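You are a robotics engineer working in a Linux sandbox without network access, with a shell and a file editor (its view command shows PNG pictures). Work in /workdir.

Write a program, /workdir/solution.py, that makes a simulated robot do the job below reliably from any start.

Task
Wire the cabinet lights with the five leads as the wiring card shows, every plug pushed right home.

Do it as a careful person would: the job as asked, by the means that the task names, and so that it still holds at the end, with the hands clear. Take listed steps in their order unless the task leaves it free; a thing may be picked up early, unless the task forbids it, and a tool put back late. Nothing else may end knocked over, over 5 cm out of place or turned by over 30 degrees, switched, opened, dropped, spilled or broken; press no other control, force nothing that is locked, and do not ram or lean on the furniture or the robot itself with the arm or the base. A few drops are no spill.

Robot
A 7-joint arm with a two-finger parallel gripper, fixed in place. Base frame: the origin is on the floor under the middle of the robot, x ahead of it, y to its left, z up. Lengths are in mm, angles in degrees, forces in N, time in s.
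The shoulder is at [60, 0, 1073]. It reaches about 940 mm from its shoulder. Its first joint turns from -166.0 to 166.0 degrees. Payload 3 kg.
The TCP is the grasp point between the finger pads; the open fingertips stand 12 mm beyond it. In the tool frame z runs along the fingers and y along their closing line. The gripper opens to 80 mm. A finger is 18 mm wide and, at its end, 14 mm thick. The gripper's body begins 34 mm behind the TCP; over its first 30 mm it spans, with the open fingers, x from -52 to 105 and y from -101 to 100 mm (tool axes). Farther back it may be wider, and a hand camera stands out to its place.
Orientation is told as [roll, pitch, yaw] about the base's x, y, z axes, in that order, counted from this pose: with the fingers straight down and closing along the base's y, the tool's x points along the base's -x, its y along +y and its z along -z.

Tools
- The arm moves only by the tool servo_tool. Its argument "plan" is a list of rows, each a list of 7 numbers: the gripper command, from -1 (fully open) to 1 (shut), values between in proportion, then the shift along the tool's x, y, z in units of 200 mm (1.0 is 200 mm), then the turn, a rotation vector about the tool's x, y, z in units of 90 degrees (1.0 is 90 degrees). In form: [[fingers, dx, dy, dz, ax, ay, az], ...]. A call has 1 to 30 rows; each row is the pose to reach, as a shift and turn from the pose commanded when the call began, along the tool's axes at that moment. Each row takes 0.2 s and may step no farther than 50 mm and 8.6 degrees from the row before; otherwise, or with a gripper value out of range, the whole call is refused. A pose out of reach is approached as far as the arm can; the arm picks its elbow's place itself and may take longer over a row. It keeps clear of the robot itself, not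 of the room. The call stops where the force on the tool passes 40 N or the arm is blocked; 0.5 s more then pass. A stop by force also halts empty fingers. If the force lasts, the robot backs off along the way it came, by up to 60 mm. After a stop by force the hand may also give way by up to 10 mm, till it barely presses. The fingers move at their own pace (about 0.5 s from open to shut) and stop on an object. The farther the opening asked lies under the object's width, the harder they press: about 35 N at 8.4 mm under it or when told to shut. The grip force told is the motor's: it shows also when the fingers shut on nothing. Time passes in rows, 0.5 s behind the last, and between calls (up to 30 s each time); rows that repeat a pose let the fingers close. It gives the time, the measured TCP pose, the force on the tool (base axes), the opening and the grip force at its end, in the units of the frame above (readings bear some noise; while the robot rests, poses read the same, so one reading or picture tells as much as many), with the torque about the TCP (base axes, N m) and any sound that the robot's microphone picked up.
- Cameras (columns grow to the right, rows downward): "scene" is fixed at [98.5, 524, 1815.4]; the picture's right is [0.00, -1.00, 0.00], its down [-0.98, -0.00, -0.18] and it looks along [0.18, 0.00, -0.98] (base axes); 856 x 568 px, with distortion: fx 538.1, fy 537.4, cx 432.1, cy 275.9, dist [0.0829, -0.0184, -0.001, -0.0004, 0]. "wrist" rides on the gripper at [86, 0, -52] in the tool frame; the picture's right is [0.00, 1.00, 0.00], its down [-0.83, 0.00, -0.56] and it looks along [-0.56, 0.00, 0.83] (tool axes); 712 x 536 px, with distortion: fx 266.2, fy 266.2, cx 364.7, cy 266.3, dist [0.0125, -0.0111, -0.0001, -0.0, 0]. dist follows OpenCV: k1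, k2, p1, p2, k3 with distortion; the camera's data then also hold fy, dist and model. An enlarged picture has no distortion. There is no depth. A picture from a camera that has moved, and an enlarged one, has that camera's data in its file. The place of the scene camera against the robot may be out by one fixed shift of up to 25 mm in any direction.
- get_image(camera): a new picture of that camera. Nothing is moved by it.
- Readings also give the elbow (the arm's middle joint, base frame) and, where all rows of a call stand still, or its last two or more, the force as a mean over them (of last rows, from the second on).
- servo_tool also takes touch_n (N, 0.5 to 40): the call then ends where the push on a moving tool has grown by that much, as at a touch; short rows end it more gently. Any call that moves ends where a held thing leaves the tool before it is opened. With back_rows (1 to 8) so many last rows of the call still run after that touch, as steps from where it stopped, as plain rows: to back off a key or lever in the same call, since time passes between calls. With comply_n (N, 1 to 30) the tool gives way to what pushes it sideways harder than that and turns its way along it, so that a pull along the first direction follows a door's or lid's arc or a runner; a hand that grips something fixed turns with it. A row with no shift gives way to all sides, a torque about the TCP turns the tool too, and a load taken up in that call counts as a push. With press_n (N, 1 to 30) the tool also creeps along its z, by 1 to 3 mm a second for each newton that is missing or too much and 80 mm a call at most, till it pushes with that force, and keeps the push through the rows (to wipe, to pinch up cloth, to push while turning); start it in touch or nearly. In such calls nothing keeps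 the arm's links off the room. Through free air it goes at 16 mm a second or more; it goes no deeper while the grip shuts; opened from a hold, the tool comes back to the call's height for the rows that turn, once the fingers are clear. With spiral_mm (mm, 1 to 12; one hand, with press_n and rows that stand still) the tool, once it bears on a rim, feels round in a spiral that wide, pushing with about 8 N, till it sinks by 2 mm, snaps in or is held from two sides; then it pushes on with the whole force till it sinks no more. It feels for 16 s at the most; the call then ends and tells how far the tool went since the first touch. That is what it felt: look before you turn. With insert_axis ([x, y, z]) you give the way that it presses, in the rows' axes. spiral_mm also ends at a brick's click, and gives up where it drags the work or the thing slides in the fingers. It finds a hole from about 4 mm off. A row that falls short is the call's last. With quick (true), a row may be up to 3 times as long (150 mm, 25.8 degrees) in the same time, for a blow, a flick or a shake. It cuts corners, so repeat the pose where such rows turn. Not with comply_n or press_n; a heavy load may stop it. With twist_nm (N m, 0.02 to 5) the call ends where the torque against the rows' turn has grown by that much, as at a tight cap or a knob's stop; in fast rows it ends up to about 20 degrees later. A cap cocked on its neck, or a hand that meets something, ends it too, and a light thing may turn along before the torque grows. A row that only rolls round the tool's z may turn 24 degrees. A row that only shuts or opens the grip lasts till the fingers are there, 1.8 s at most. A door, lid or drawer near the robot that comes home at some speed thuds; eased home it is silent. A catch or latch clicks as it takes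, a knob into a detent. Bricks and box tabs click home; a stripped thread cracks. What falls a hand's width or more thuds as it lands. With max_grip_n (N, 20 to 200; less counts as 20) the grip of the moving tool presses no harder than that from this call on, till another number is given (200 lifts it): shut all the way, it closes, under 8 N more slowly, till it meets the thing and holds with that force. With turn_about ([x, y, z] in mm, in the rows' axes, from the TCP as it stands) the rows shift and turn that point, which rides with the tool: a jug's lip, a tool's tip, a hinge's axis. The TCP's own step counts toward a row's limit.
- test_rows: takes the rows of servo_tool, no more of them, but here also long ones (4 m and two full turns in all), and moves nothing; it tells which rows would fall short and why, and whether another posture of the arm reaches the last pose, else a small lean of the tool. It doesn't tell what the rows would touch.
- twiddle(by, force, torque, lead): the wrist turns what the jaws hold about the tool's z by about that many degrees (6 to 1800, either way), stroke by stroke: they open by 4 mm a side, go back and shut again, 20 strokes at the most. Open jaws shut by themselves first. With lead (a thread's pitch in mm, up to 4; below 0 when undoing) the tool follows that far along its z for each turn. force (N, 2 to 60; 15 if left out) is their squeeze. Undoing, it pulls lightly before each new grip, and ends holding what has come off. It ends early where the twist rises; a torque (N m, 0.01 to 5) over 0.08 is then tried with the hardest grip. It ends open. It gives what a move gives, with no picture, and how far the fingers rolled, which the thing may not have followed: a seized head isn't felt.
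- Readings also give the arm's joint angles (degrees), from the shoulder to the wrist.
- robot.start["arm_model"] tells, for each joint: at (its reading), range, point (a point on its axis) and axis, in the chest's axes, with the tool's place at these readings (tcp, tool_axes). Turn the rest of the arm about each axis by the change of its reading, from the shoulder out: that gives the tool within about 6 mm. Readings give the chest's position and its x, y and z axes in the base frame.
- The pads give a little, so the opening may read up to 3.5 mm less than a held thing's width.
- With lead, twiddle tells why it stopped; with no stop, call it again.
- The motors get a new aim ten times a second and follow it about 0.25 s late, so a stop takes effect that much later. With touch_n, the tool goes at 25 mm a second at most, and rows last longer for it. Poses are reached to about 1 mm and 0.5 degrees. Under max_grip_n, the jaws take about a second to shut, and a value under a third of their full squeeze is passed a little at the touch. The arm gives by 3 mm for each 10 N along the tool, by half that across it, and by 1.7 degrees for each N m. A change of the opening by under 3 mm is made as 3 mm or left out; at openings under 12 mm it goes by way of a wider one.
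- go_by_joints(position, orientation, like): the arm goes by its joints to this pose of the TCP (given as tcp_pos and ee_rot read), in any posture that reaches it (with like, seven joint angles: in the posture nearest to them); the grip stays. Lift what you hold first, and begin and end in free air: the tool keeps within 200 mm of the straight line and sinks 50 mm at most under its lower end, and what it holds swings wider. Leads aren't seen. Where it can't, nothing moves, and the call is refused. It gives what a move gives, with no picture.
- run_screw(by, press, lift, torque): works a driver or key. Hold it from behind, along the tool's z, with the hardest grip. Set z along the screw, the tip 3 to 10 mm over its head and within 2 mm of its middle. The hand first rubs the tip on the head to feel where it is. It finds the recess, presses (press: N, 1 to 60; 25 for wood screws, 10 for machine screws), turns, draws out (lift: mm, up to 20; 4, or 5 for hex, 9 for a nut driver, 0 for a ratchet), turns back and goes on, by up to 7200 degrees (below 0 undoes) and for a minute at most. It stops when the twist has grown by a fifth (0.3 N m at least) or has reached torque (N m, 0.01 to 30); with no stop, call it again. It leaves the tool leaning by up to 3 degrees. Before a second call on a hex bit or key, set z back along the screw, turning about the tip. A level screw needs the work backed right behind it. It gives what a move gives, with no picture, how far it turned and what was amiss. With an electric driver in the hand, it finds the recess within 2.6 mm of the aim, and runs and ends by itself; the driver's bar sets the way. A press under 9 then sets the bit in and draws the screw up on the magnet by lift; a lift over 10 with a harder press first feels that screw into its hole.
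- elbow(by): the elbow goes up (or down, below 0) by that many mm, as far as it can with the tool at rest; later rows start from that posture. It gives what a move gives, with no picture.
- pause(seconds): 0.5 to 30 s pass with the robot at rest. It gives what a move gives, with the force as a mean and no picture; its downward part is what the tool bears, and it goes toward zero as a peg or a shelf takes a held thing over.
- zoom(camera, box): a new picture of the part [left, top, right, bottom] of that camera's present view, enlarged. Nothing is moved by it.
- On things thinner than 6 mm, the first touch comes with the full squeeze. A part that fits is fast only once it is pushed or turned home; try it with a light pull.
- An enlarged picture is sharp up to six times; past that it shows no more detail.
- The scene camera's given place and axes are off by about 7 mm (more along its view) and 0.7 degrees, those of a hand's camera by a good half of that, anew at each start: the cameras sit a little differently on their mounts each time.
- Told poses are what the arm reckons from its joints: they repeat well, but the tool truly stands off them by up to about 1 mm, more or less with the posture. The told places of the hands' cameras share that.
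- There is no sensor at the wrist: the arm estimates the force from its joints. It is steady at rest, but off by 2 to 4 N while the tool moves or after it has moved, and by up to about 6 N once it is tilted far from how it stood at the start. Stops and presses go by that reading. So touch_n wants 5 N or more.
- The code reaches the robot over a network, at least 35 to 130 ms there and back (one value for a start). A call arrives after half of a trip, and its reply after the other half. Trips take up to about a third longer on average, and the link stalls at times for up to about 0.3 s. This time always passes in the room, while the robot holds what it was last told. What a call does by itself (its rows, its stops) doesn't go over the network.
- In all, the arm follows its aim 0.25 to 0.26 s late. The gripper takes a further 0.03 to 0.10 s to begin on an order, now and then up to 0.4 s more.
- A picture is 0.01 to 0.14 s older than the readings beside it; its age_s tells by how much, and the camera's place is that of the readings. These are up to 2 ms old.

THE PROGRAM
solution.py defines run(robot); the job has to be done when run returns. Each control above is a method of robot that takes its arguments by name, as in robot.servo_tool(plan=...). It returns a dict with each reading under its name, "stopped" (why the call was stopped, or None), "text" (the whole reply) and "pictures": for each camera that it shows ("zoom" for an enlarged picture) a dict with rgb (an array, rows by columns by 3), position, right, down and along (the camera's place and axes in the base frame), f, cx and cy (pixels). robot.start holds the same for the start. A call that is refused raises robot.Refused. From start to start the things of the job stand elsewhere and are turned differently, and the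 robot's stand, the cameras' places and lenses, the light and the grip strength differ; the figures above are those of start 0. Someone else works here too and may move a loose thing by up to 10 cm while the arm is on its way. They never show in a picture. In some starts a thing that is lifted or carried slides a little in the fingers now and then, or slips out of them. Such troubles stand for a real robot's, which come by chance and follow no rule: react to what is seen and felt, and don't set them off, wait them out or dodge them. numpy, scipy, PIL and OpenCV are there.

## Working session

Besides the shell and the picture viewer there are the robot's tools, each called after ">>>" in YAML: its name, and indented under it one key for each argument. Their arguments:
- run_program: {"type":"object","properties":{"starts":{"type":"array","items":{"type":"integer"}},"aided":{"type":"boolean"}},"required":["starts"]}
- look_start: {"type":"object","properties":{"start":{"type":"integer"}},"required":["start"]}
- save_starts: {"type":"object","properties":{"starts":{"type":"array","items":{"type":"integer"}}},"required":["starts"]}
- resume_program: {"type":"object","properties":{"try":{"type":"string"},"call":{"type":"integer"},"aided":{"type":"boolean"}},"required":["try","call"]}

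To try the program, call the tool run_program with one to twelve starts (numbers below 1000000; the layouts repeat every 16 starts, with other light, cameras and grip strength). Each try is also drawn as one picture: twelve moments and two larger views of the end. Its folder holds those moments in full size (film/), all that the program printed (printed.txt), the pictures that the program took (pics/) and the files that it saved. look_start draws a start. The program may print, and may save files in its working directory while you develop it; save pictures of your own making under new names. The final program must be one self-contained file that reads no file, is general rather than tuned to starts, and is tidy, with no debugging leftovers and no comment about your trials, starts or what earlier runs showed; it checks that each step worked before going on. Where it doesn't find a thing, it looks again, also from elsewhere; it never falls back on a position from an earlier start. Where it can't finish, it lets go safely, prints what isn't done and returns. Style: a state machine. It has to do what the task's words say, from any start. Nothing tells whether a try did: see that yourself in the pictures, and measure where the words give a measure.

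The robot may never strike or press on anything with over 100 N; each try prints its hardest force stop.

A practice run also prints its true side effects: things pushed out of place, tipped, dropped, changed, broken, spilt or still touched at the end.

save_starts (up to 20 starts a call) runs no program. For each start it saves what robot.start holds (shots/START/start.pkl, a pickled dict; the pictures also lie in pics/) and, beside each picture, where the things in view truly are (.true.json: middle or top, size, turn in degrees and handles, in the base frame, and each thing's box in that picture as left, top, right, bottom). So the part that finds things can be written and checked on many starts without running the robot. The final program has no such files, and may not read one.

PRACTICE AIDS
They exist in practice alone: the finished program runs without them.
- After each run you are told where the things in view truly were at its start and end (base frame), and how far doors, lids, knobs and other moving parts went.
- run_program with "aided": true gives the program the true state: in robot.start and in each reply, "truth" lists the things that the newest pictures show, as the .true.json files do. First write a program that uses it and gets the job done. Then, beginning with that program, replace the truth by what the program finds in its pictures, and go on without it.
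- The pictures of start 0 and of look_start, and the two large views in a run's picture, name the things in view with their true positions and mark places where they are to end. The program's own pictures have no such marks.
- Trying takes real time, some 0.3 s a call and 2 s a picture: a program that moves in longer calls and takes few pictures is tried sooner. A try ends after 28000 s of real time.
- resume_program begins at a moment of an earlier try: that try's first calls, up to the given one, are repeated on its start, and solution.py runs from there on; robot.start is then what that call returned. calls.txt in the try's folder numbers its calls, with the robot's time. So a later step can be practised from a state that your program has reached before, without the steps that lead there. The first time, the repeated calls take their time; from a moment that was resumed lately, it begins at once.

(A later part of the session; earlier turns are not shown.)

```bash
cd /workdir && cat src/50*.py src/60*.py
```

```text
# ------------------------------------------------------------------------------------ the arm

class Pose:
    """A pose of the hand. yaw is not wrapped, so that it also tells which way round the wrist goes.

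    With no lean the fingers point down and the camera looks along the heading yaw. lean is a
    rotation vector in the base's axes.
    """

    def __init__(self, tcp, yaw, lean=(0.0, 0.0, 0.0)):
        self.tcp, self.yaw, self.lean = np.array(tcp, float), float(yaw), np.array(lean, float)

    @classmethod
    def pitched(cls, tcp, yaw, pitch):
        return cls(tcp, yaw, pitch * level(yaw + 90.0))

    @classmethod
    def from_axes(cls, tcp, axes, near_yaw):
        swing = np.cross(-UP, axes[:, 2])
        lean = unit(swing) * math.degrees(math.atan2(np.linalg.norm(swing), -axes[2, 2]))
        yaw = heading(-(turn(lean).T @ axes)[:, 0])
        return cls(tcp, near_yaw + wrap(yaw - near_yaw), lean)

    @property
    def axes(self):
        return turn(self.lean) @ frame(self.yaw) @ FINGERS_DOWN

    def point(self, in_tool):
        return self.tcp + np.asarray(in_tool, float) @ self.axes.T

    def shifted(self, by):
        return Pose(self.tcp + by, self.yaw, self.lean)

    def placing(self, in_tool, at):
        """The pose with these axes that brings a point of the tool to a place."""
        return self.shifted(at - self.point(in_tool))

    def toward(self, other, share, pivot):
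        """A pose on the way to another, on which the tool's point pivot goes straight."""
        between = Pose(self.tcp, self.yaw + share * (other.yaw - self.yaw), self.lean + share * (other.lean - self.lean))
        return between.placing(pivot, self.point(pivot) + share * (other.point(pivot) - self.point(pivot)))


def wrist_middle(place):
    """The hand's yaw at this place with the last joint in the middle of its range."""
    return heading(place - SHOULDER) + 45.0


def wrist_yaw(yaw, place):
    """The one of yaw's turns that is nearest to the middle of the last joint's range."""
    return wrist_middle(place) + wrap(yaw - wrist_middle(place))


def within_wrist(yaw, place, span):
    return float(np.clip(yaw, wrist_middle(place) - span, wrist_middle(place) + span))


def opening(width):
    return 1.0 - width / 40.0


SHUT = 1.0
WRIST_SPAN = 163.0  # how far the last joint turns from its middle


class Arm:
    """Moves by poses in the base frame, and takes the hand camera's pictures."""

    def __init__(self, robot):
        self.robot = robot
        self.reply = robot.start
        self.grip = opening(min(robot.start['gripper_width'], 80.0))
        self.aim = self.measured(wrist_yaw(robot.start['ee_rot'][2], np.array(robot.start['tcp_pos'])))
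        self.heard = ''
        self.fix = None
        self.lens = dict(robot.start['pictures']['wrist'])
        camera = View(self.lens)
        self.eye_in_tool = (camera.eye - self.aim.tcp) @ self.aim.axes
        self.camera_in_tool = camera.axes @ self.aim.axes

    def measured(self, near_yaw=None):
        roll, pitch, yaw = self.reply['ee_rot']
        return Pose.from_axes(self.reply['tcp_pos'], frame(yaw, pitch, roll) @ FINGERS_DOWN,
                              self.aim.yaw if near_yaw is None else near_yaw)

    def settle(self):
        """Counts the next moves from where the hand stands, which takes out what it fell short by."""
        self.aim = self.measured()

    @property
    def width(self):
        return self.reply['gripper_width']

    @property
    def wrist_at_end(self):
        return min(abs(self.reply['joint angles'][-1] - end) for end in self.robot.start['arm_model']['range'][-1]) < 1.0

    def rows(self, poses):
        axes = self.aim.axes
        return [[float(v) for v in (self.grip, *((pose.tcp - self.aim.tcp) @ axes / 200),
                                    *(turn_between(axes, pose.axes) / 90))] for pose in poses]

    def path(self, goals, step, swing, pivot):
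        poses, start = [], self.aim
        for goal in goals:
            angle = abs(goal.yaw - start.yaw) + np.linalg.norm(goal.lean - start.lean)
            way = np.linalg.norm(goal.point(pivot) - start.point(pivot)) + math.radians(angle) * np.linalg.norm(pivot)
            count = max(1, math.ceil(way / step), math.ceil(angle / swing))
            poses += [start.toward(goal, k / count, pivot) for k in range(1, count + 1)]
            start = goal
        return poses

    def move(self, *goals, grip=None, step=40.0, swing=8.0, rest=0, pivot=(0.0, 0.0, 0.0), **options):
        """Goes through the poses. False if the robot stopped on the way."""
        if grip is not None:
            self.grip = grip
        poses = self.path(goals or [self.aim], step, swing, np.array(pivot))
        poses += poses[-1:] * rest
        self.heard = ''
        while poses:
            count = 1
            while count < min(30, len(poses)) and abs(poses[count].yaw - self.aim.yaw) < 150:
                count += 1
            part, poses = poses[:count], poses[count:]
            self.reply = self.robot.servo_tool(plan=self.rows(part), **options)
            self.heard += str(self.reply.get('heard') or '')
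            if self.reply['stopped']:
                here = self.measured(min(part, key=lambda pose: np.linalg.norm(pose.tcp - self.reply['tcp_pos'])).yaw)
                fine = self.path(part, 0.2 if step < 5 else 2.0, 1.0, np.zeros(3))
                self.aim = min([self.aim] + fine, key=lambda pose: self.gap(pose, here))
                return False
            self.aim = part[-1]
        return True

    @staticmethod
    def gap(a, b):
        """How far two poses are apart, a degree counted as 1.5 mm."""
        return math.hypot(np.linalg.norm(a.tcp - b.tcp), 1.5 * np.linalg.norm(turn_between(a.axes, b.axes)))

    def travel(self, *goals, **options):
        """Moves through free air and checks by the readings that the hand arrived."""
        for _ in range(2):
            went = self.move(*goals, **options)
            here = self.measured()
            if went and self.gap(here, goals[-1]) < 2.2:
                return True
            if not went:
                return False
            self.aim, goals = here, goals[-1:]
        return self.gap(here, goals[-1]) < 4.0

    def untwist(self):
        """Turns the upper arm back if it has rolled over, which costs the wrist some of its range. Wants free air."""
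        joints = self.reply['joint angles']
        if abs(joints[2]) > 75:
            like = [heading(self.aim.tcp - SHOULDER), 0.0, 0.0, joints[3], 0.0, joints[5], joints[6]]
            with contextlib.suppress(self.robot.Refused):
                self.reply = self.robot.go_by_joints(position=self.reply['tcp_pos'], orientation=self.reply['ee_rot'], like=like)
                self.settle()

    def eye_at(self, eye, yaw, pitch):
        """The hand's pose that puts its camera there."""
        return Pose.pitched(eye, wrist_yaw(yaw, eye), pitch).placing(self.eye_in_tool, eye)

    def camera(self):
        """The hand camera as it stands now, without a new picture."""
        here = self.measured()
        right, down, along = self.camera_in_tool @ here.axes.T
        return View(dict(self.lens, position=here.point(self.eye_in_tool), right=right, down=down, along=along), self.fix)

    def look(self, points):
        """An enlarged picture of the part of the hand camera's view that holds these points."""
        rows, cols = self.lens['rgb'].shape[:2]
        pixels = np.clip(self.camera().project(points), 0, [cols, rows])
        low, high = pixels.min(0), pixels.max(0)
        half = np.minimum(np.maximum((high - low) / 2, [cols / 12, rows / 12]), [cols / 2, rows / 2])
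        middle = np.clip((low + high) / 2, half, [cols, rows] - half)
        box = [int(round(v)) for v in (*(middle - half), *(middle + half))]
        picture = self.robot.zoom(camera='wrist', box=box)['pictures']['zoom']
        # The camera is placed by the hand's own reading, so that seeing and moving share one frame.
        eye = self.measured().tcp + View(picture).axes.T @ self.camera_in_tool @ self.eye_in_tool
        return View(dict(picture, position=eye), self.fix)



# -------------------------------------------------------------------------------------- grips

CARD_BOX = ((-250.0, 150.0, TABLE_Z), (750.0, 400.0, 400.0))
PIN_LENGTH = PIN_TIP[0] - BODY_HALF[0]
FULL_STRETCH = 713.0
FINGERTIP = np.array([0.0, 0.0, 12.0])
PALM = np.array([(x, y, -34.0) for x in np.linspace(-52, 105, 9) for y in np.linspace(-101, 100, 11)])
SNUG = 19.0       # the opening that clears a plug between its seated neighbours
HOLE_SLACK = 6.0  # how far a hole may seem off its place as the arm's posture changes


def stretch(pose):
    """How far the wrist's middle is from the shoulder."""
    fingers = pose.axes[:, 2]
    back = pose.tcp - 207.0 * fingers - SHOULDER
    along = back @ fingers
    return math.hypot(along, np.linalg.norm(back - along * fingers) - 88.0)


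def within_reach(pose):
    """The pose, leant outward about its TCP as far as the arm needs to reach it."""
    outward = level(heading(pose.tcp - SHOULDER) - 90.0)
    leant = (Pose(pose.tcp, pose.yaw, pose.lean + lean * outward) for lean in range(0, 40, 3))
    return next((option for option in leant if stretch(option) < FULL_STRETCH), pose)


def finger_points(width):
    """Points on the outside of the fingers, in the tool's frame."""
    profile = ((12, 14.5), (3, 15), (-6, 15.2), (-14, 20), (-22, 25.5), (-33, 26))
    return np.array([(x, side * (width / 2 + share * thick), z) for x in (-9.0, 0.0, 9.0) for side in (-1, 1)
                     for share in (0.0, 0.5, 1.0) for z, thick in profile])


def seated_plug(board, colour, socket, gap=0.0):
    return Plug(colour, board.world([SOCKETS[socket], -BODY_HALF[0] - gap, 0.0]), frame(board.yaw), 1.0, socket)


def seated_box(socket):
    """The room that a seated plug takes, with all that is under it."""
    return (SOCKETS[socket] - 7.0, -45.0, TABLE_Z), (SOCKETS[socket] + 7.0, 0.0, 7.0)


def in_hand(plug, pose):
    """The plug in the tool's frame as the flat pads hold it: midway between them and square to them."""
    pin, side = unit((plug.axes[:, 0] @ pose.axes) * [1.0, 0.0, 1.0]), np.array([0.0, 1.0, 0.0])
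    return Plug(plug.colour, ((plug.middle - pose.tcp) @ pose.axes) * [1.0, 0.0, 1.0],
                np.column_stack([pin, side, np.cross(pin, side)]), plug.score)


def in_room(held, pose):
    return Plug(held.colour, pose.point(held.middle), pose.axes @ held.axes, held.score)


def fit_held(view, held, pose):
    """The held plug in the tool's frame as the view shows it, in case it slid."""
    def shown(points):
        x, y, z = ((points - pose.tcp) @ pose.axes).T
        return (abs(y) < 6.0) | (x > 10.5) | (z > 16.0)

    def fit(along, down, pitch):
        plug = fit_plug(edges, expected.moved([along, 0, down], [0, pitch, 0]), (1.5, 0.4, 1.5, 1, 3, 0.7), (2.5, 1.5, 1, 0.7), shown)
        return Plug(held.colour, (plug.middle - pose.tcp) @ pose.axes, pose.axes.T @ plug.axes, plug.score)

    expected = in_room(held, pose)
    edges = [Edges(view, held.colour, expected.middle, shaded=True)]
    plain = fit(0, 0, 0)
    if plain.score > 0.8:
        return plain
    slid = max((fit(*start) for start in itertools.product((-6, -3, 0, 3, 6), (2, -1, -4), (-16, -8, 0, 8, 16))), key=lambda plug: plug.score)
    return slid if slid.score > plain.score + 0.12 else plain


def seating_pose(board, held, hole, depth, roll):
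    """The hand's pose that has the held plug in line with a hole, its tip this deep in it."""
    way, upright = board.axes[:, 1], frame(board.yaw) @ FINGERS_DOWN
    pin = upright @ held.axes[:, 0]
    swing = unit(np.cross(pin, way)) * math.degrees(math.acos(np.clip(pin @ way, -1, 1)))
    pose = Pose.from_axes(hole, turn(way * roll) @ turn(swing) @ upright, wrist_yaw(board.yaw, hole))
    return pose.placing(held.point(PIN_TIP), hole + depth * way)


class Grip:
    def __init__(self, pose, width, cost):
        self.pose, self.width, self.cost = pose, width, cost


class Room:
    """What is in the hand's way, and the grips that keep clear of it."""

    def __init__(self, board, seated, leads, wrist_span=WRIST_SPAN):
        self.board, self.seated, self.leads, self.wrist_span = board, list(seated), leads, wrist_span
        self.loose = [plug for lead in leads for plug in lead.loose if plug.score]
        self.cables = np.concatenate([np.zeros((0, 3))] + [lead.cable for lead in leads])
        self.wary = True  # of hanging cables; the fingers brush past them only when nothing else is left

    def boxes(self, but=None):
        return [BOARD_BOX, CARD_BOX] + MODULE_BOXES + [seated_box(name) for name in self.seated if name != but]

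    def clearance(self, pose, width, but=None):
        """How far the hand is from the table, the kit and the seated plugs."""
        fingers, palm = (self.board.local(pose.point(points)) for points in (finger_points(width), PALM))
        return min(box_distances(fingers, self.boxes(but)).min(), box_distances(palm, self.boxes(but)).min() + 2.0,
                   fingers[:, 2].min() - TABLE_Z + 1.0, palm[:, 2].min() - TABLE_Z - 12.0)

    def plug_clearance(self, pose, width, but=None):
        """How far the fingers are from the loose plugs."""
        fingers = pose.point(finger_points(width))
        boxes = [(-BODY_HALF, BODY_HALF), ((TAIL[0], -3.5, -3.5), (PIN_TIP[0], 3.5, 3.5))]
        return min([99.0] + [box_distances((fingers - plug.middle) @ plug.axes, boxes).min() for plug in self.loose
                             if but is None or not plug.same_as(but, 8.0)])

    def cable_under(self, pose, width):
        """How many mm of cable lie where the fingers come down and close, beside what they are to take."""
        x, y, _ = ((self.cables - pose.point(FINGERTIP)) @ pose.axes).T
        return STRIDE * np.count_nonzero((abs(x) < 11.0) & (abs(y) > 4.0) & (abs(y) < width / 2 + 15.0))

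    def cable_over(self, pose, width):
        """Whether a cable hangs where the fingers come down, so that they would jam it."""
        x, y, _ = ((self.cables - pose.point(FINGERTIP)) @ pose.axes).T
        return self.wary and np.any((abs(x) < 13.0) & (abs(y) < width / 2 + 18.0) & (self.cables[:, 2] > self.board.table + 8.0))

    def seating_roll(self, held, socket):
        """The least roll about the pin with which the hand can push this plug home, or None."""
        hole = self.board.socket(socket)
        for roll in (0, 6, -6, 12, -12, 18, -18):
            if (stretch(seating_pose(self.board, held, hole, PIN_LENGTH + 8.0, roll)) < FULL_STRETCH - 3.0
                    and self.clearance(seating_pose(self.board, held, hole, PIN_LENGTH - 1.0, roll), SNUG, socket) > 0.5):
                return roll
        return None

    def plug_grip(self, plug, socket):
        """The best way to take a lying plug so that it can go into the socket, if one is given, or None."""
        yaw = within_wrist(wrist_yaw(plug.yaw, plug.middle), plug.middle, self.wrist_span)
        narrowest = max(SNUG - 1.0, plug.breadth + 3.0) + 0.3 * abs(wrap(yaw - plug.yaw))
        options = sorted((0.12 * abs(pitch) + 0.35 * abs(roll) + 0.12 * (28 - width) + 0.4 * abs(along + 1) + 0.3 * (above - 9),
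                          pitch, roll, width, along, above)
                         for pitch in (0, 8, -8, 16, -16, -24) for roll in (0, 6, -6, 12, -12) for width in (28, 23, SNUG)
                         for along in (-1, -4, 2) for above in (9, 10.5) if width >= narrowest)
        best, seatable = None, {}
        for cost, pitch, roll, width, along, above in options:
            if best and cost >= best.cost:
                break
            pose = Pose(plug.middle, yaw, (pitch + plug.dip * (abs(plug.dip) > 8)) * level(yaw + 90) + roll * level(yaw))
            pose = pose.placing([0.0, 0.0, above], plug.point([along, 0.0, 0.0]))
            if not seatable.get(pitch, True) or stretch(pose) > FULL_STRETCH:
                continue
            gap = min(self.clearance(pose, width), self.plug_clearance(pose, width, plug))
            if gap < 1.0 or self.cable_over(pose, width):
                continue
            if pitch not in seatable:
                seatable[pitch] = not socket or self.seating_roll(in_hand(plug, pose), socket) is not None
            cost += 0.5 * max(0.0, 3.0 - gap) + 0.05 * self.cable_under(pose, width)
            if seatable[pitch] and (best is None or cost < best.cost):
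                best = Grip(pose, width, cost)
        return best

    def cable_grip(self, point, yaw):
        """The way to pinch a cable that runs through this point with this heading, or None."""
        yaw = min((wrist_yaw(yaw + flip, point) for flip in (0, 180)), key=lambda yaw: abs(yaw - wrist_middle(point)))
        for lean, width in itertools.product((0.0, 2.0), (16.0, 12.0)):
            pose = within_reach(Pose([*point[:2], self.board.table + FINGERTIP[2]], yaw, lean * self.board.axes[:, 0]))
            pose = pose.placing(FINGERTIP, np.array([*point[:2], self.board.table]))
            pose = pose.shifted((self.board.table + 0.4 - pose.point(finger_points(width))[:, 2].min()) * UP)
            gap = min(self.clearance(pose, width), self.plug_clearance(pose, width))
            if stretch(pose) < FULL_STRETCH + 2 and gap > 1.2 and not self.cable_over(pose, width):
                above = pose.point(FINGERTIP)[2] - self.board.table
                return Grip(pose, width, 0.4 * self.cable_under(pose, width) + above + 0.2 * (16 - width))
        return None

    def seated_grip(self, plug):
        """How a plug in its socket will sit in the hand, and the roll that goes with it."""
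        for pitch in (0, -8, -16, -24):
            pose = Pose.pitched(plug.middle, plug.yaw, pitch).placing([0.0, 0.0, 8.0], plug.point([-3.0, 0.0, 0.0]))
            held = in_hand(plug, pose)
            roll = self.seating_roll(held, plug.socket)
            if roll is not None:
                return held, roll
        raise Trouble(f'the plug in {plug.socket} is out of reach')


def seat_gap(view, board, plug):
    """How far a plug stands out of its socket: infinite if the hole is empty, None if the view doesn't tell."""
    hole = spot_socket(view, board, plug.socket, HOLE_SLACK)
    if hole is not None and np.linalg.norm(hole - board.socket(plug.socket)) < HOLE_SLACK / 2:
        return math.inf
    edges = [Edges(view, plug.colour, plug.middle)]
    fits = [fit_plug(edges, seated_plug(board, plug.colour, plug.socket, gap), (2, 0.7, 0.5, 10, 2, 2), (2, 1.5, 1, 0.7))
            for gap in (0.0, 4.0, 8.0)]
    best = max(fits, key=lambda fit: fit.score + 0.1 * (fit is fits[0]))
    if best.score > 0.5:
        return max(0.0, -board.local(best.middle)[1] - BODY_HALF[0])
    return None if hole is None else math.inf


def spot_cable(view, colour, point, yaw):
    """The place and heading of the cable that runs nearest to this point and heading, or None."""
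    across = np.arange(-16, 16.01, 0.25)
    best = (0.0, None)
    for skew in range(-30, 31, 6):
        colours, _ = view.resample(plane_grid(point, level(yaw + skew + 90), level(yaw + skew), across, np.arange(-9.0, 9.1)))
        profile = ndimage.uniform_filter1d(np.median(strength(colours, colour), axis=0), 7)
        ridge = profile[14:-14] - np.maximum(profile[:-28], profile[28:])
        score = np.minimum(ridge, 0.3 + 0.2 * ridge) * np.exp(-(across[14:-14] / 12) ** 2)
        if score.max() > max(best[0], 0.07):
            best = (score.max(), (point + across[14 + score.argmax()] * level(yaw + skew + 90), yaw + skew))
    return best[1]
```

```bash
cd /workdir && cat src/80*.py
```

```text
# ---------------------------------------------------------------------------- the state machine

# Places for the hand camera, in the board's frame.
FIRST_LOOKS = [(272, -230, 250), (272, -280, 330), (200, -220, 220), (340, -220, 220), (272, -200, 200)]
SURVEY_LOOKS = [(290, -170, 440), (430, -140, 420), (150, -200, 420)]
# Looks at the sockets: the x that is looked at, and the look's turn, its dip and the hand's pitch.
SOCKET_LOOKS = [(60, 0, 28, -22), (80, -38, 42, -5), (250, 38, 42, -5), (270, 0, 50, 12),
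                (460, -38, 42, -5), (460, 0, 28, -22), (400, 38, 42, -5)]

CRUISE = 130.0    # the TCP's height over the table while the hand is empty
CARRY = 25.0      # a carried plug's height over the sockets
HOME_GAP = 1.3    # a plug that stands out farther than this is not home
MOST_SURVEYS = 70


def miswired(leads, seated):
    """The sockets whose plugs belong to another lead than the plug in their mate."""
    return [plug.socket for lead in leads if lead.cost < CLEAR for plug in lead.plugs
            if plug.socket and mate(plug.socket) in seated and lead.other(plug).socket != mate(plug.socket)]


class Job:
    """Each state does one step, checks it and returns the next state."""

    def __init__(self, robot):
        self.robot, self.arm = robot, Arm(robot)
        self.rough = self.board = self.chart = self.room = None
        self.leads = []
        self.sought = []      # places at which the board was sought in vain
        self.seated = {}      # socket: plug, in the order of seating
        self.checked = set()  # sockets looked at closely since anything was last moved
        self.proud = set()    # sockets whose plugs were last seen short of home
        self.flush = {}       # socket: how far its plug, which has clicked, seems to stand out when it is home
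        self.balked = []      # plugs that were gone for in vain, as they lay
        self.tugged = []      # places at which cables were pinched
        self.tries = collections.Counter()
        self.plan = self.plug = self.socket = None
        self.held = self.hole = self.roll = None
        self.clicked = False

    def run(self):
        state = self.find_board
        while state:
            try:
                state = state()
            except Exception as trouble:  # whatever went wrong, the hand lets go and looks anew
                print(f'{state.__name__}: {trouble}')
                if state == self.finish:
                    return
                state = self.recover if self.may_try('recover', MOST_SURVEYS) else self.finish

    # ---- what several states share

    def may_try(self, what, most):
        self.tries[what] += 1
        return self.tries[what] <= most

    def must(self, went, what):
        if not went:
            self.tries['short'] += self.arm.wrist_at_end
            raise Trouble(f"{what}: {self.arm.reply['stopped'] or 'the arm fell short'}")

    def soar(self, goal):
        """Takes the hand up first and then to a pose, while it is not known what stands where."""
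        arm = self.arm
        arm.travel(within_reach(arm.aim.shifted(max(0.0, goal.tcp[2] - arm.aim.tcp[2]) * UP)), within_reach(goal), rest=1)
        self.must(not arm.reply['stopped'], 'looking round')

    def fly(self, goal, width=None):
        """Takes the empty hand to a pose, over everything on the table."""
        arm, floor = self.arm, self.board.table + CRUISE
        up, over = (within_reach(pose.shifted(max(0.0, floor - pose.tcp[2]) * UP)) for pose in (arm.aim, goal))
        self.must(arm.move(up, step=15), 'rising')
        arm.travel(over, goal, grip=width and opening(width), rest=1)
        self.must(not arm.reply['stopped'], 'crossing the table')

    def come_down(self, pose, width):
        """Brings the open fingers down to a grip, feeling the last of the way."""
        arm = self.arm
        self.checked.clear()
        self.must(arm.travel(pose.shifted(-20 * pose.axes[:, 2]), grip=opening(width), step=15), 'coming down')
        arm.settle()
        arm.move(pose, step=5, rest=1, touch_n=8)
        self.must(arm.gap(arm.measured(), pose) < 3.5, 'coming down')

    def shut(self, least, most, force=200):
        self.arm.move(grip=SHUT, rest=1, max_grip_n=force)
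        if not least < self.arm.width < most:
            raise Trouble(f'the fingers closed to {self.arm.width} mm')

    def let_go(self, width):
        """Opens the fingers and draws them up, feeling whether a cable comes along."""
        arm = self.arm
        self.held = None
        clear = within_reach(arm.aim.shifted(-32 * arm.aim.axes[:, 2]))
        for wider in (0.0, 6.0, 12.0):
            arm.move(grip=opening(width + wider), rest=1)
            if arm.move(clear, step=5, rest=1, touch_n=10):
                break

    def look_at(self, middle, half):
        """An enlarged picture of a box about a place, with half sides along the tool's axes."""
        return self.arm.look(middle + box_corners((-np.array(half), half)) @ self.arm.aim.axes.T)

    def at_depth(self, depth):
        return seating_pose(self.board, self.held, self.hole, depth, self.roll)

    def depth(self):
        """How deep the held plug's pin is in its hole."""
        return (self.arm.measured().point(self.held.point(PIN_TIP)) - self.hole) @ self.board.axes[:, 1]

    def grip_on_plug(self):
        grip = self.room.plug_grip(self.plug, self.socket)
        if grip is None:
            raise Trouble('there is no room for the fingers')
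        return grip

    def takeable(self, plug):
        return plug.score > 0 and sum(plug.same_as(other, 6.0) for other in self.balked) < 2

    def judge_seat(self, view, socket, unyielding=False):
        """Notes what a close view shows of a seated plug. One that has clicked and goes no farther is home."""
        gap = seat_gap(view, self.board, self.seated[socket])
        self.checked.add(socket)
        if gap == math.inf:
            del self.seated[socket]
            self.proud.discard(socket)
        elif gap is not None:
            if unyielding and socket in self.flush:
                self.flush[socket] = gap
            self.seated[socket] = seated_plug(self.board, self.seated[socket].colour, socket, gap * (gap > HOME_GAP))
            (self.proud.add if gap > self.flush.get(socket, 0.0) + HOME_GAP else self.proud.discard)(socket)

    # ---- finding things

    def find_board(self):
        """Finds the board in the scene picture, and makes sure of it from high over that place."""
        arm, robot = self.arm, self.robot
        if not self.may_try('board', len(FIRST_LOOKS)):
            return self.finish
        count = self.tries['board']
        pictures = [robot.start['pictures']['scene']]
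        if count > 1:
            aside = heading(robot.start['tcp_pos'] - SHOULDER) + 45 * (count // 2) * (-1) ** count
            self.soar(arm.eye_at(SHOULDER + 400 * level(aside) + 140 * UP, aside, -10))
            pictures = [robot.get_image(camera=name)['pictures'][name] for name in ('scene', 'wrist')]
        rough, score = max((spot_board(View(picture), self.sought) for picture in pictures), key=lambda found: found[1])
        if score > 0.2:
            self.soar(arm.eye_at(rough.world(SURVEY_LOOKS[0]), rough.yaw, 18))
            arm.untwist()
            self.rough, score = spot_board(View(robot.get_image(camera='wrist')['pictures']['wrist']))
            if score > 0.4:
                return self.find_sockets
            self.sought.append(rough)
        raise Trouble('the board is not in sight')

    def find_sockets(self):
        """Finds the row of sockets, then measures it from several sides."""
        arm, rough = self.arm, self.rough
        self.must(arm.travel(arm.eye_at(rough.world(FIRST_LOOKS[self.tries['board'] - 1]), rough.yaw, 0), rest=1), 'going to the board')
        first = arm.look(rough.world(box_corners(((-100, 0, -70), (645, 0, 70)))))
        board = match_sockets(first, rough)
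        if board is None:
            raise Trouble('the sockets are not in sight')
        pictures = [first.picture]
        for x, side, dip, pitch in SOCKET_LOOKS:
            eye = board.world([x, 0, 0]) - 190 * frame(board.yaw + side, dip)[:, 0]
            arm.travel(arm.eye_at(eye, board.yaw + side, pitch), rest=1)
            pictures.append(arm.look(board.world(box_corners(((max(x - 100, -25), 0, -30), (min(x + 100, 570), 0, 30))))).picture)
        board, fix, miss = adjust(pictures, board)
        if miss > 0.7:
            raise Trouble('the views of the sockets disagree')
        self.board, arm.fix = board, fix
        return self.survey

    def survey(self):
        """Maps the leads from above; where that leaves doubts, from other places too."""
        board, arm = self.board, self.arm
        if not self.may_try('survey', MOST_SURVEYS):
            return self.finish
        results = []
        for eye in SURVEY_LOOKS:
            self.fly(arm.eye_at(board.world(eye), board.yaw, 18))
            arm.untwist()
            views = [arm.look(board.world(box_corners(((left, -320, TABLE_Z), (right, 130, TABLE_Z)))))
                     for left, right in ((-300, eye[0] + 10), (eye[0] - 10, 860))]
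            chart = Map(views, board, (-300, -310), (860, 140), 1.0)
            leads = find_leads(chart, list(self.seated.values()), self.leads)
            doubt = (sum(max(0.0, lead.cost - CLEAR) for lead in leads if lead.loose)
                     + LOST * (abs(len(WIRING) - len(leads)) + 3 * bool(miswired(leads, self.seated))))
            results.append((doubt, chart, leads))
            if doubt < 8:
                break
        _, self.chart, self.leads = min(results, key=lambda result: result[0])
        self.room = Room(board, self.seated, self.leads, WRIST_SPAN - 7.0 * min(self.tries['short'], 2))
        return self.choose

    def inspect(self):
        """Looks closely at a seated plug and its neighbours."""
        near = [name for name in self.seated if 0 <= SOCKETS[name] - SOCKETS[self.socket] <= 80]
        middle = np.mean([self.seated[name].middle for name in near], axis=0)
        self.fly(within_reach(Pose(middle + 55 * UP, wrist_yaw(self.board.yaw, middle))))
        view = self.look_at(middle, (30, 58, 10))
        for name in near:
            self.judge_seat(view, name)
        return self.choose if all(name in self.seated for name in near) else self.survey

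    def choose(self):
        """Decides what is next: a seat to put right, a lead to finish, one to begin, or a plug to pull clear."""
        done = len(self.seated) == len(SOCKETS)
        for self.socket in SOCKETS:
            if self.socket in self.proud and self.may_try(('press', self.socket), 3):
                return self.press_again
            if self.socket in set(self.seated) - self.checked and (done or not self.chart.shows(self.seated[self.socket])):
                return self.inspect
        wrong = miswired(self.leads, self.seated)
        for self.socket in reversed(self.seated):
            if self.socket in wrong and self.may_try('unplug', 3):
                self.plan = None
                return self.unplug

        planner = Planner(self.room, self.chart, self.takeable)
        for step in planner.steps():
            for self.plug, self.plan in planner.burdens(step):
                if self.plan and self.may_try('lift', 3):
                    self.socket = None
                    return self.approach
            for lead, above, worth in planner.hindrances(step):
                kind = ('tug', len(self.seated), lead.colour, len(lead.loose), bool(above))
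                self.plan = self.may_try(kind, 3 if above else 6) and planner.tug(lead, above, self.tugged)
                if self.plan and self.plan.cost < worth:
                    return self.tug
            if step.route is not None:
                self.plan, self.plug, self.socket = step, step.plug, step.socket
                return self.approach
        return self.finish if done else self.stuck

    def stuck(self):
        """No plug or cable can be got at: looks again, takes a half-wired lead out, or dares a tighter grip."""
        if self.may_try(('look again', len(self.seated)), 1):
            return self.survey
        for lead in self.leads:
            if len(lead.loose) == 1 and self.may_try('haul', 4):
                plug = lead.other(lead.loose[0])
                self.plan, self.socket = Planner(self.room, self.chart, self.takeable).haul(lead, plug, []), plug.socket
                return self.unplug
        if self.room.wary:
            self.room.wary = False
            return self.choose
        return self.finish

    # ---- one plug into one socket

    def approach(self):
        """Finds the plug again from two heights, and comes to rest right over it."""
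        colour = self.plug.colour
        self.balked.append(self.plug)
        grip = self.grip_on_plug()
        self.fly(within_reach(grip.pose.shifted(95 * UP)), grip.width)
        view = self.look_at(self.plug.middle, (50, 50, 10))
        x, y, _ = self.board.local(self.plug.middle)
        near = Map([view], self.board, (x - 65, y - 65), (x + 65, y + 65), 0.5).plugs(colour, self.seated.values(), 3)
        found = [plug for pair in near for plug in pair if plug.score > pair[0].score - 0.15 and plug.same_as(self.plug, 14.0)]
        if not found:
            raise Trouble('the plug is not where it was')
        edges = [Edges(view, colour, self.plug.middle)]
        self.plug = fit_loose(edges, found[0])
        grip = self.grip_on_plug()
        self.must(self.arm.travel(within_reach(grip.pose.shifted(40 * UP)), grip=opening(grip.width), rest=1), 'hovering')
        edges.append(Edges(self.look_at(self.plug.middle, (32, 22, 10)), colour, self.plug.middle))
        self.plug = fit_loose(edges, found[0])
        if self.plug.score < 0.35:
            raise Trouble('the plug is not where it was')
        return self.pick

    def pick(self):
        grip = self.grip_on_plug()
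        self.come_down(grip.pose, grip.width)
        self.shut(10.5, self.plug.breadth + 1.0)
        self.held = in_hand(self.plug, self.arm.measured())
        if self.arm.width > 16.0:  # held across its edges
            self.held = self.held.moved([0, 0, 0], [45, 0, 0])
        return self.carry if self.socket else self.haul

    def carry(self):
        """Takes the plug along its route, low over the table, to just before its socket."""
        arm, board = self.arm, self.board
        self.hole, self.roll = board.socket(self.socket), self.room.seating_roll(self.held, self.socket) or 0
        tail, stage = self.held.point(TAIL), self.at_depth(STAGE)
        poses = [within_reach(arm.aim.toward(stage, share, tail).placing(tail, board.world([x, y, CARRY])))
                 for x, y, share in self.plan.route[1:]]
        self.must(arm.move(*poses, stage, step=20, swing=6, pivot=tail, rest=1, touch_n=12), 'carrying')
        self.tries['push'] = 0
        return self.align

    def align(self):
        """Looks how the plug sits in the fingers now, and where its hole is."""
        if self.arm.width < 10.5:
            raise Trouble('the plug has left the fingers')
        here = self.arm.measured()
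        view = self.look_at(here.point(self.held.middle + [-8, 0, 0]), (40, 14, 12))
        seen = fit_held(view, self.held, here)
        if seen.score > 0.55:
            self.held = seen
        self.roll = self.room.seating_roll(self.held, self.socket)
        if self.roll is None:
            raise Trouble('the plug sits too badly in the fingers')
        hole = spot_socket(view, self.board, self.socket, HOLE_SLACK)
        if hole is not None:
            self.hole = hole
        return self.enter

    def enter(self):
        """Feels the pin into its hole: straight at first, after a miss in an ever wider spiral."""
        arm, misses = self.arm, self.tries['push']
        self.must(arm.move(self.at_depth(STAGE + 3), self.at_depth(-5.0), step=6, rest=1, touch_n=8), 'nearing the socket')
        arm.settle()
        arm.move(self.at_depth(6.0), step=1.5, touch_n=9)
        self.clicked = 'snap' in arm.heard
        if not self.clicked and misses > (0 if self.depth() < 1.5 else 1):
            way = [float(v) for v in self.board.axes[:, 1] @ arm.aim.axes]
            arm.move(rest=2, press_n=12, spiral_mm=2 + 2 * misses, insert_axis=way)
            self.clicked = 'snap' in arm.heard
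            arm.settle()
            self.hole = arm.aim.point(self.held.point(PIN_TIP)) - self.depth() * self.board.axes[:, 1]
        return self.push if misses or self.clicked or self.depth() >= 1.5 else self.back_out

    def push(self):
        """Pushes the plug home, harder if it has not clicked."""
        arm = self.arm
        arm.move(self.at_depth(PIN_LENGTH + 10.0), step=1.5, touch_n=28)
        self.clicked |= 'snap' in arm.heard
        if not self.clicked:
            arm.move(self.at_depth(self.depth() + 12.0), step=1.0, rest=2, touch_n=35)
            self.clicked = 'snap' in arm.heard
        arm.move(arm.measured().shifted(-0.5 * self.board.axes[:, 1]), rest=1)
        if not self.clicked and self.depth() < PIN_LENGTH - 2.5:
            return self.back_out
        self.seated[self.socket] = seated_plug(self.board, self.held.colour, self.socket)
        return self.release

    def release(self):
        """Lets go, rises and looks whether the plug is home."""
        if self.clicked:
            self.flush[self.socket] = 0.0
        elif self.tries['press', self.socket] == 0:
            self.proud.add(self.socket)
        self.let_go(max(SNUG + 1, self.arm.width + 5))
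        self.judge_seat(self.look_at(self.seated[self.socket].middle, (32, 22, 10)), self.socket, not self.clicked)
        return self.survey

    # ---- putting things right

    def take_seated(self):
        plug = self.seated[self.socket]
        self.hole = self.board.socket(self.socket)
        held, self.roll = self.room.seated_grip(plug)
        pose = seating_pose(self.board, held, plug.point(PIN_TIP), 0.0, self.roll)
        self.fly(pose.shifted(-40 * pose.axes[:, 2]), SNUG + 1)
        self.come_down(pose, SNUG + 1)
        self.shut(10.5, SNUG)
        self.held, self.clicked, self.tries['push'] = held, False, 0

    def back_out(self):
        """Draws back a pin that missed its hole or stuck in it, for another aim."""
        self.seated.pop(self.socket, None)
        self.arm.move(self.at_depth(-3.0), step=2.0)
        self.must(self.arm.travel(self.at_depth(STAGE), step=6, rest=1), 'backing out')
        if not self.may_try('push', 3):
            raise Trouble('the pin does not go in')
        return self.align

    def press_again(self):
        self.take_seated()
        self.proud.discard(self.socket)
        return self.push

    def unplug(self):
        """Draws a plug out of a wrong socket, or out of a right one to free its lead's other plug."""
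        self.take_seated()
        self.arm.move(self.at_depth(STAGE), step=2.0, rest=1)
        self.must(self.depth() < 0, 'unplugging')
        del self.seated[self.socket]
        return self.haul if self.plan else self.recover

    def haul(self):
        """Lifts the held plug and takes it into the open, with its lead behind it."""
        arm, (x, y, spin) = self.arm, self.plan.route[-1]
        tail, place = self.held.point(TAIL), self.board.world([x, y, CARRY])
        yaw = within_wrist(arm.aim.yaw + spin, place, self.room.wrist_span)
        up = arm.aim.shifted((place[2] - arm.aim.point(tail)[2]) * UP)
        end = Pose(place, yaw, turn((yaw - up.yaw) * UP) @ up.lean).placing(tail, place)
        arm.move(within_reach(up), within_reach(end), step=15, swing=6, pivot=tail, touch_n=12)
        return self.recover

    def tug(self):
        """Pinches a cable and pulls its plug into the open."""
        arm, tug = self.arm, self.plan
        self.tugged.append(tug.point)
        grip = self.room.cable_grip(tug.point, tug.yaw)
        self.fly(within_reach(grip.pose.shifted(45 * UP)), grip.width)
        found = spot_cable(self.look_at(tug.point, (20, 24, 5)), tug.lead.colour, tug.point, grip.pose.yaw)
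        if not found:
            raise Trouble('the cable is not where it was')
        grip = self.room.cable_grip(*found) or grip
        self.come_down(grip.pose, grip.width)
        self.shut(0.8, 6.0, force=20)
        x, y, spin = tug.route[-1]
        place = self.board.world([x, y, TABLE_Z + 3.0])
        end = within_reach(Pose(place + FINGERTIP, within_wrist(arm.aim.yaw + spin, place, self.room.wrist_span)))
        start = arm.aim.shifted(8 * UP)
        if not arm.move(start, end.shifted(6 * UP), end, step=15, swing=6, touch_n=9):  # caught: give it slack
            arm.move(arm.aim.shifted(0.3 * (start.tcp - arm.aim.tcp)), step=5, touch_n=9)
        self.let_go(grip.width)
        return self.survey

    def recover(self):
        """Lays down whatever the fingers hold, clear of the sockets, and opens them."""
        arm = self.arm
        arm.settle()
        if self.held is not None and arm.width > 8 and self.socket not in self.seated:
            _, y, z = self.board.local(in_room(self.held, arm.aim).middle)
            out = arm.aim.shifted(min(0.0, OPEN_Y[1] - y) * self.board.axes[:, 1])
            arm.move(out, step=10, touch_n=10)
            arm.move(arm.aim.shifted(min(0.0, TABLE_Z + BODY_HALF[2] + 2.0 - z) * UP), step=10, touch_n=8)
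        self.held = None
        if arm.grip == SHUT:
            self.let_go(max(SNUG + 1, arm.width + 5))
        return self.survey if self.board else self.find_board

    def finish(self):
        """Tells what is not done, and takes the hand clear."""
        wrong = miswired(self.leads, self.seated)
        for name in SOCKETS:
            if name not in self.seated:
                print(f'not done: {name} has no plug')
            elif name in wrong:
                print(f'not done: {name} has the wrong lead')
            elif name in self.proud:
                print(f'not done: the plug in {name} is not home')
        self.recover()
        if self.board:
            self.fly(self.arm.eye_at(self.board.world(SURVEY_LOOKS[0]), self.board.yaw, 18))


def run(robot):
    Job(robot).run()
```

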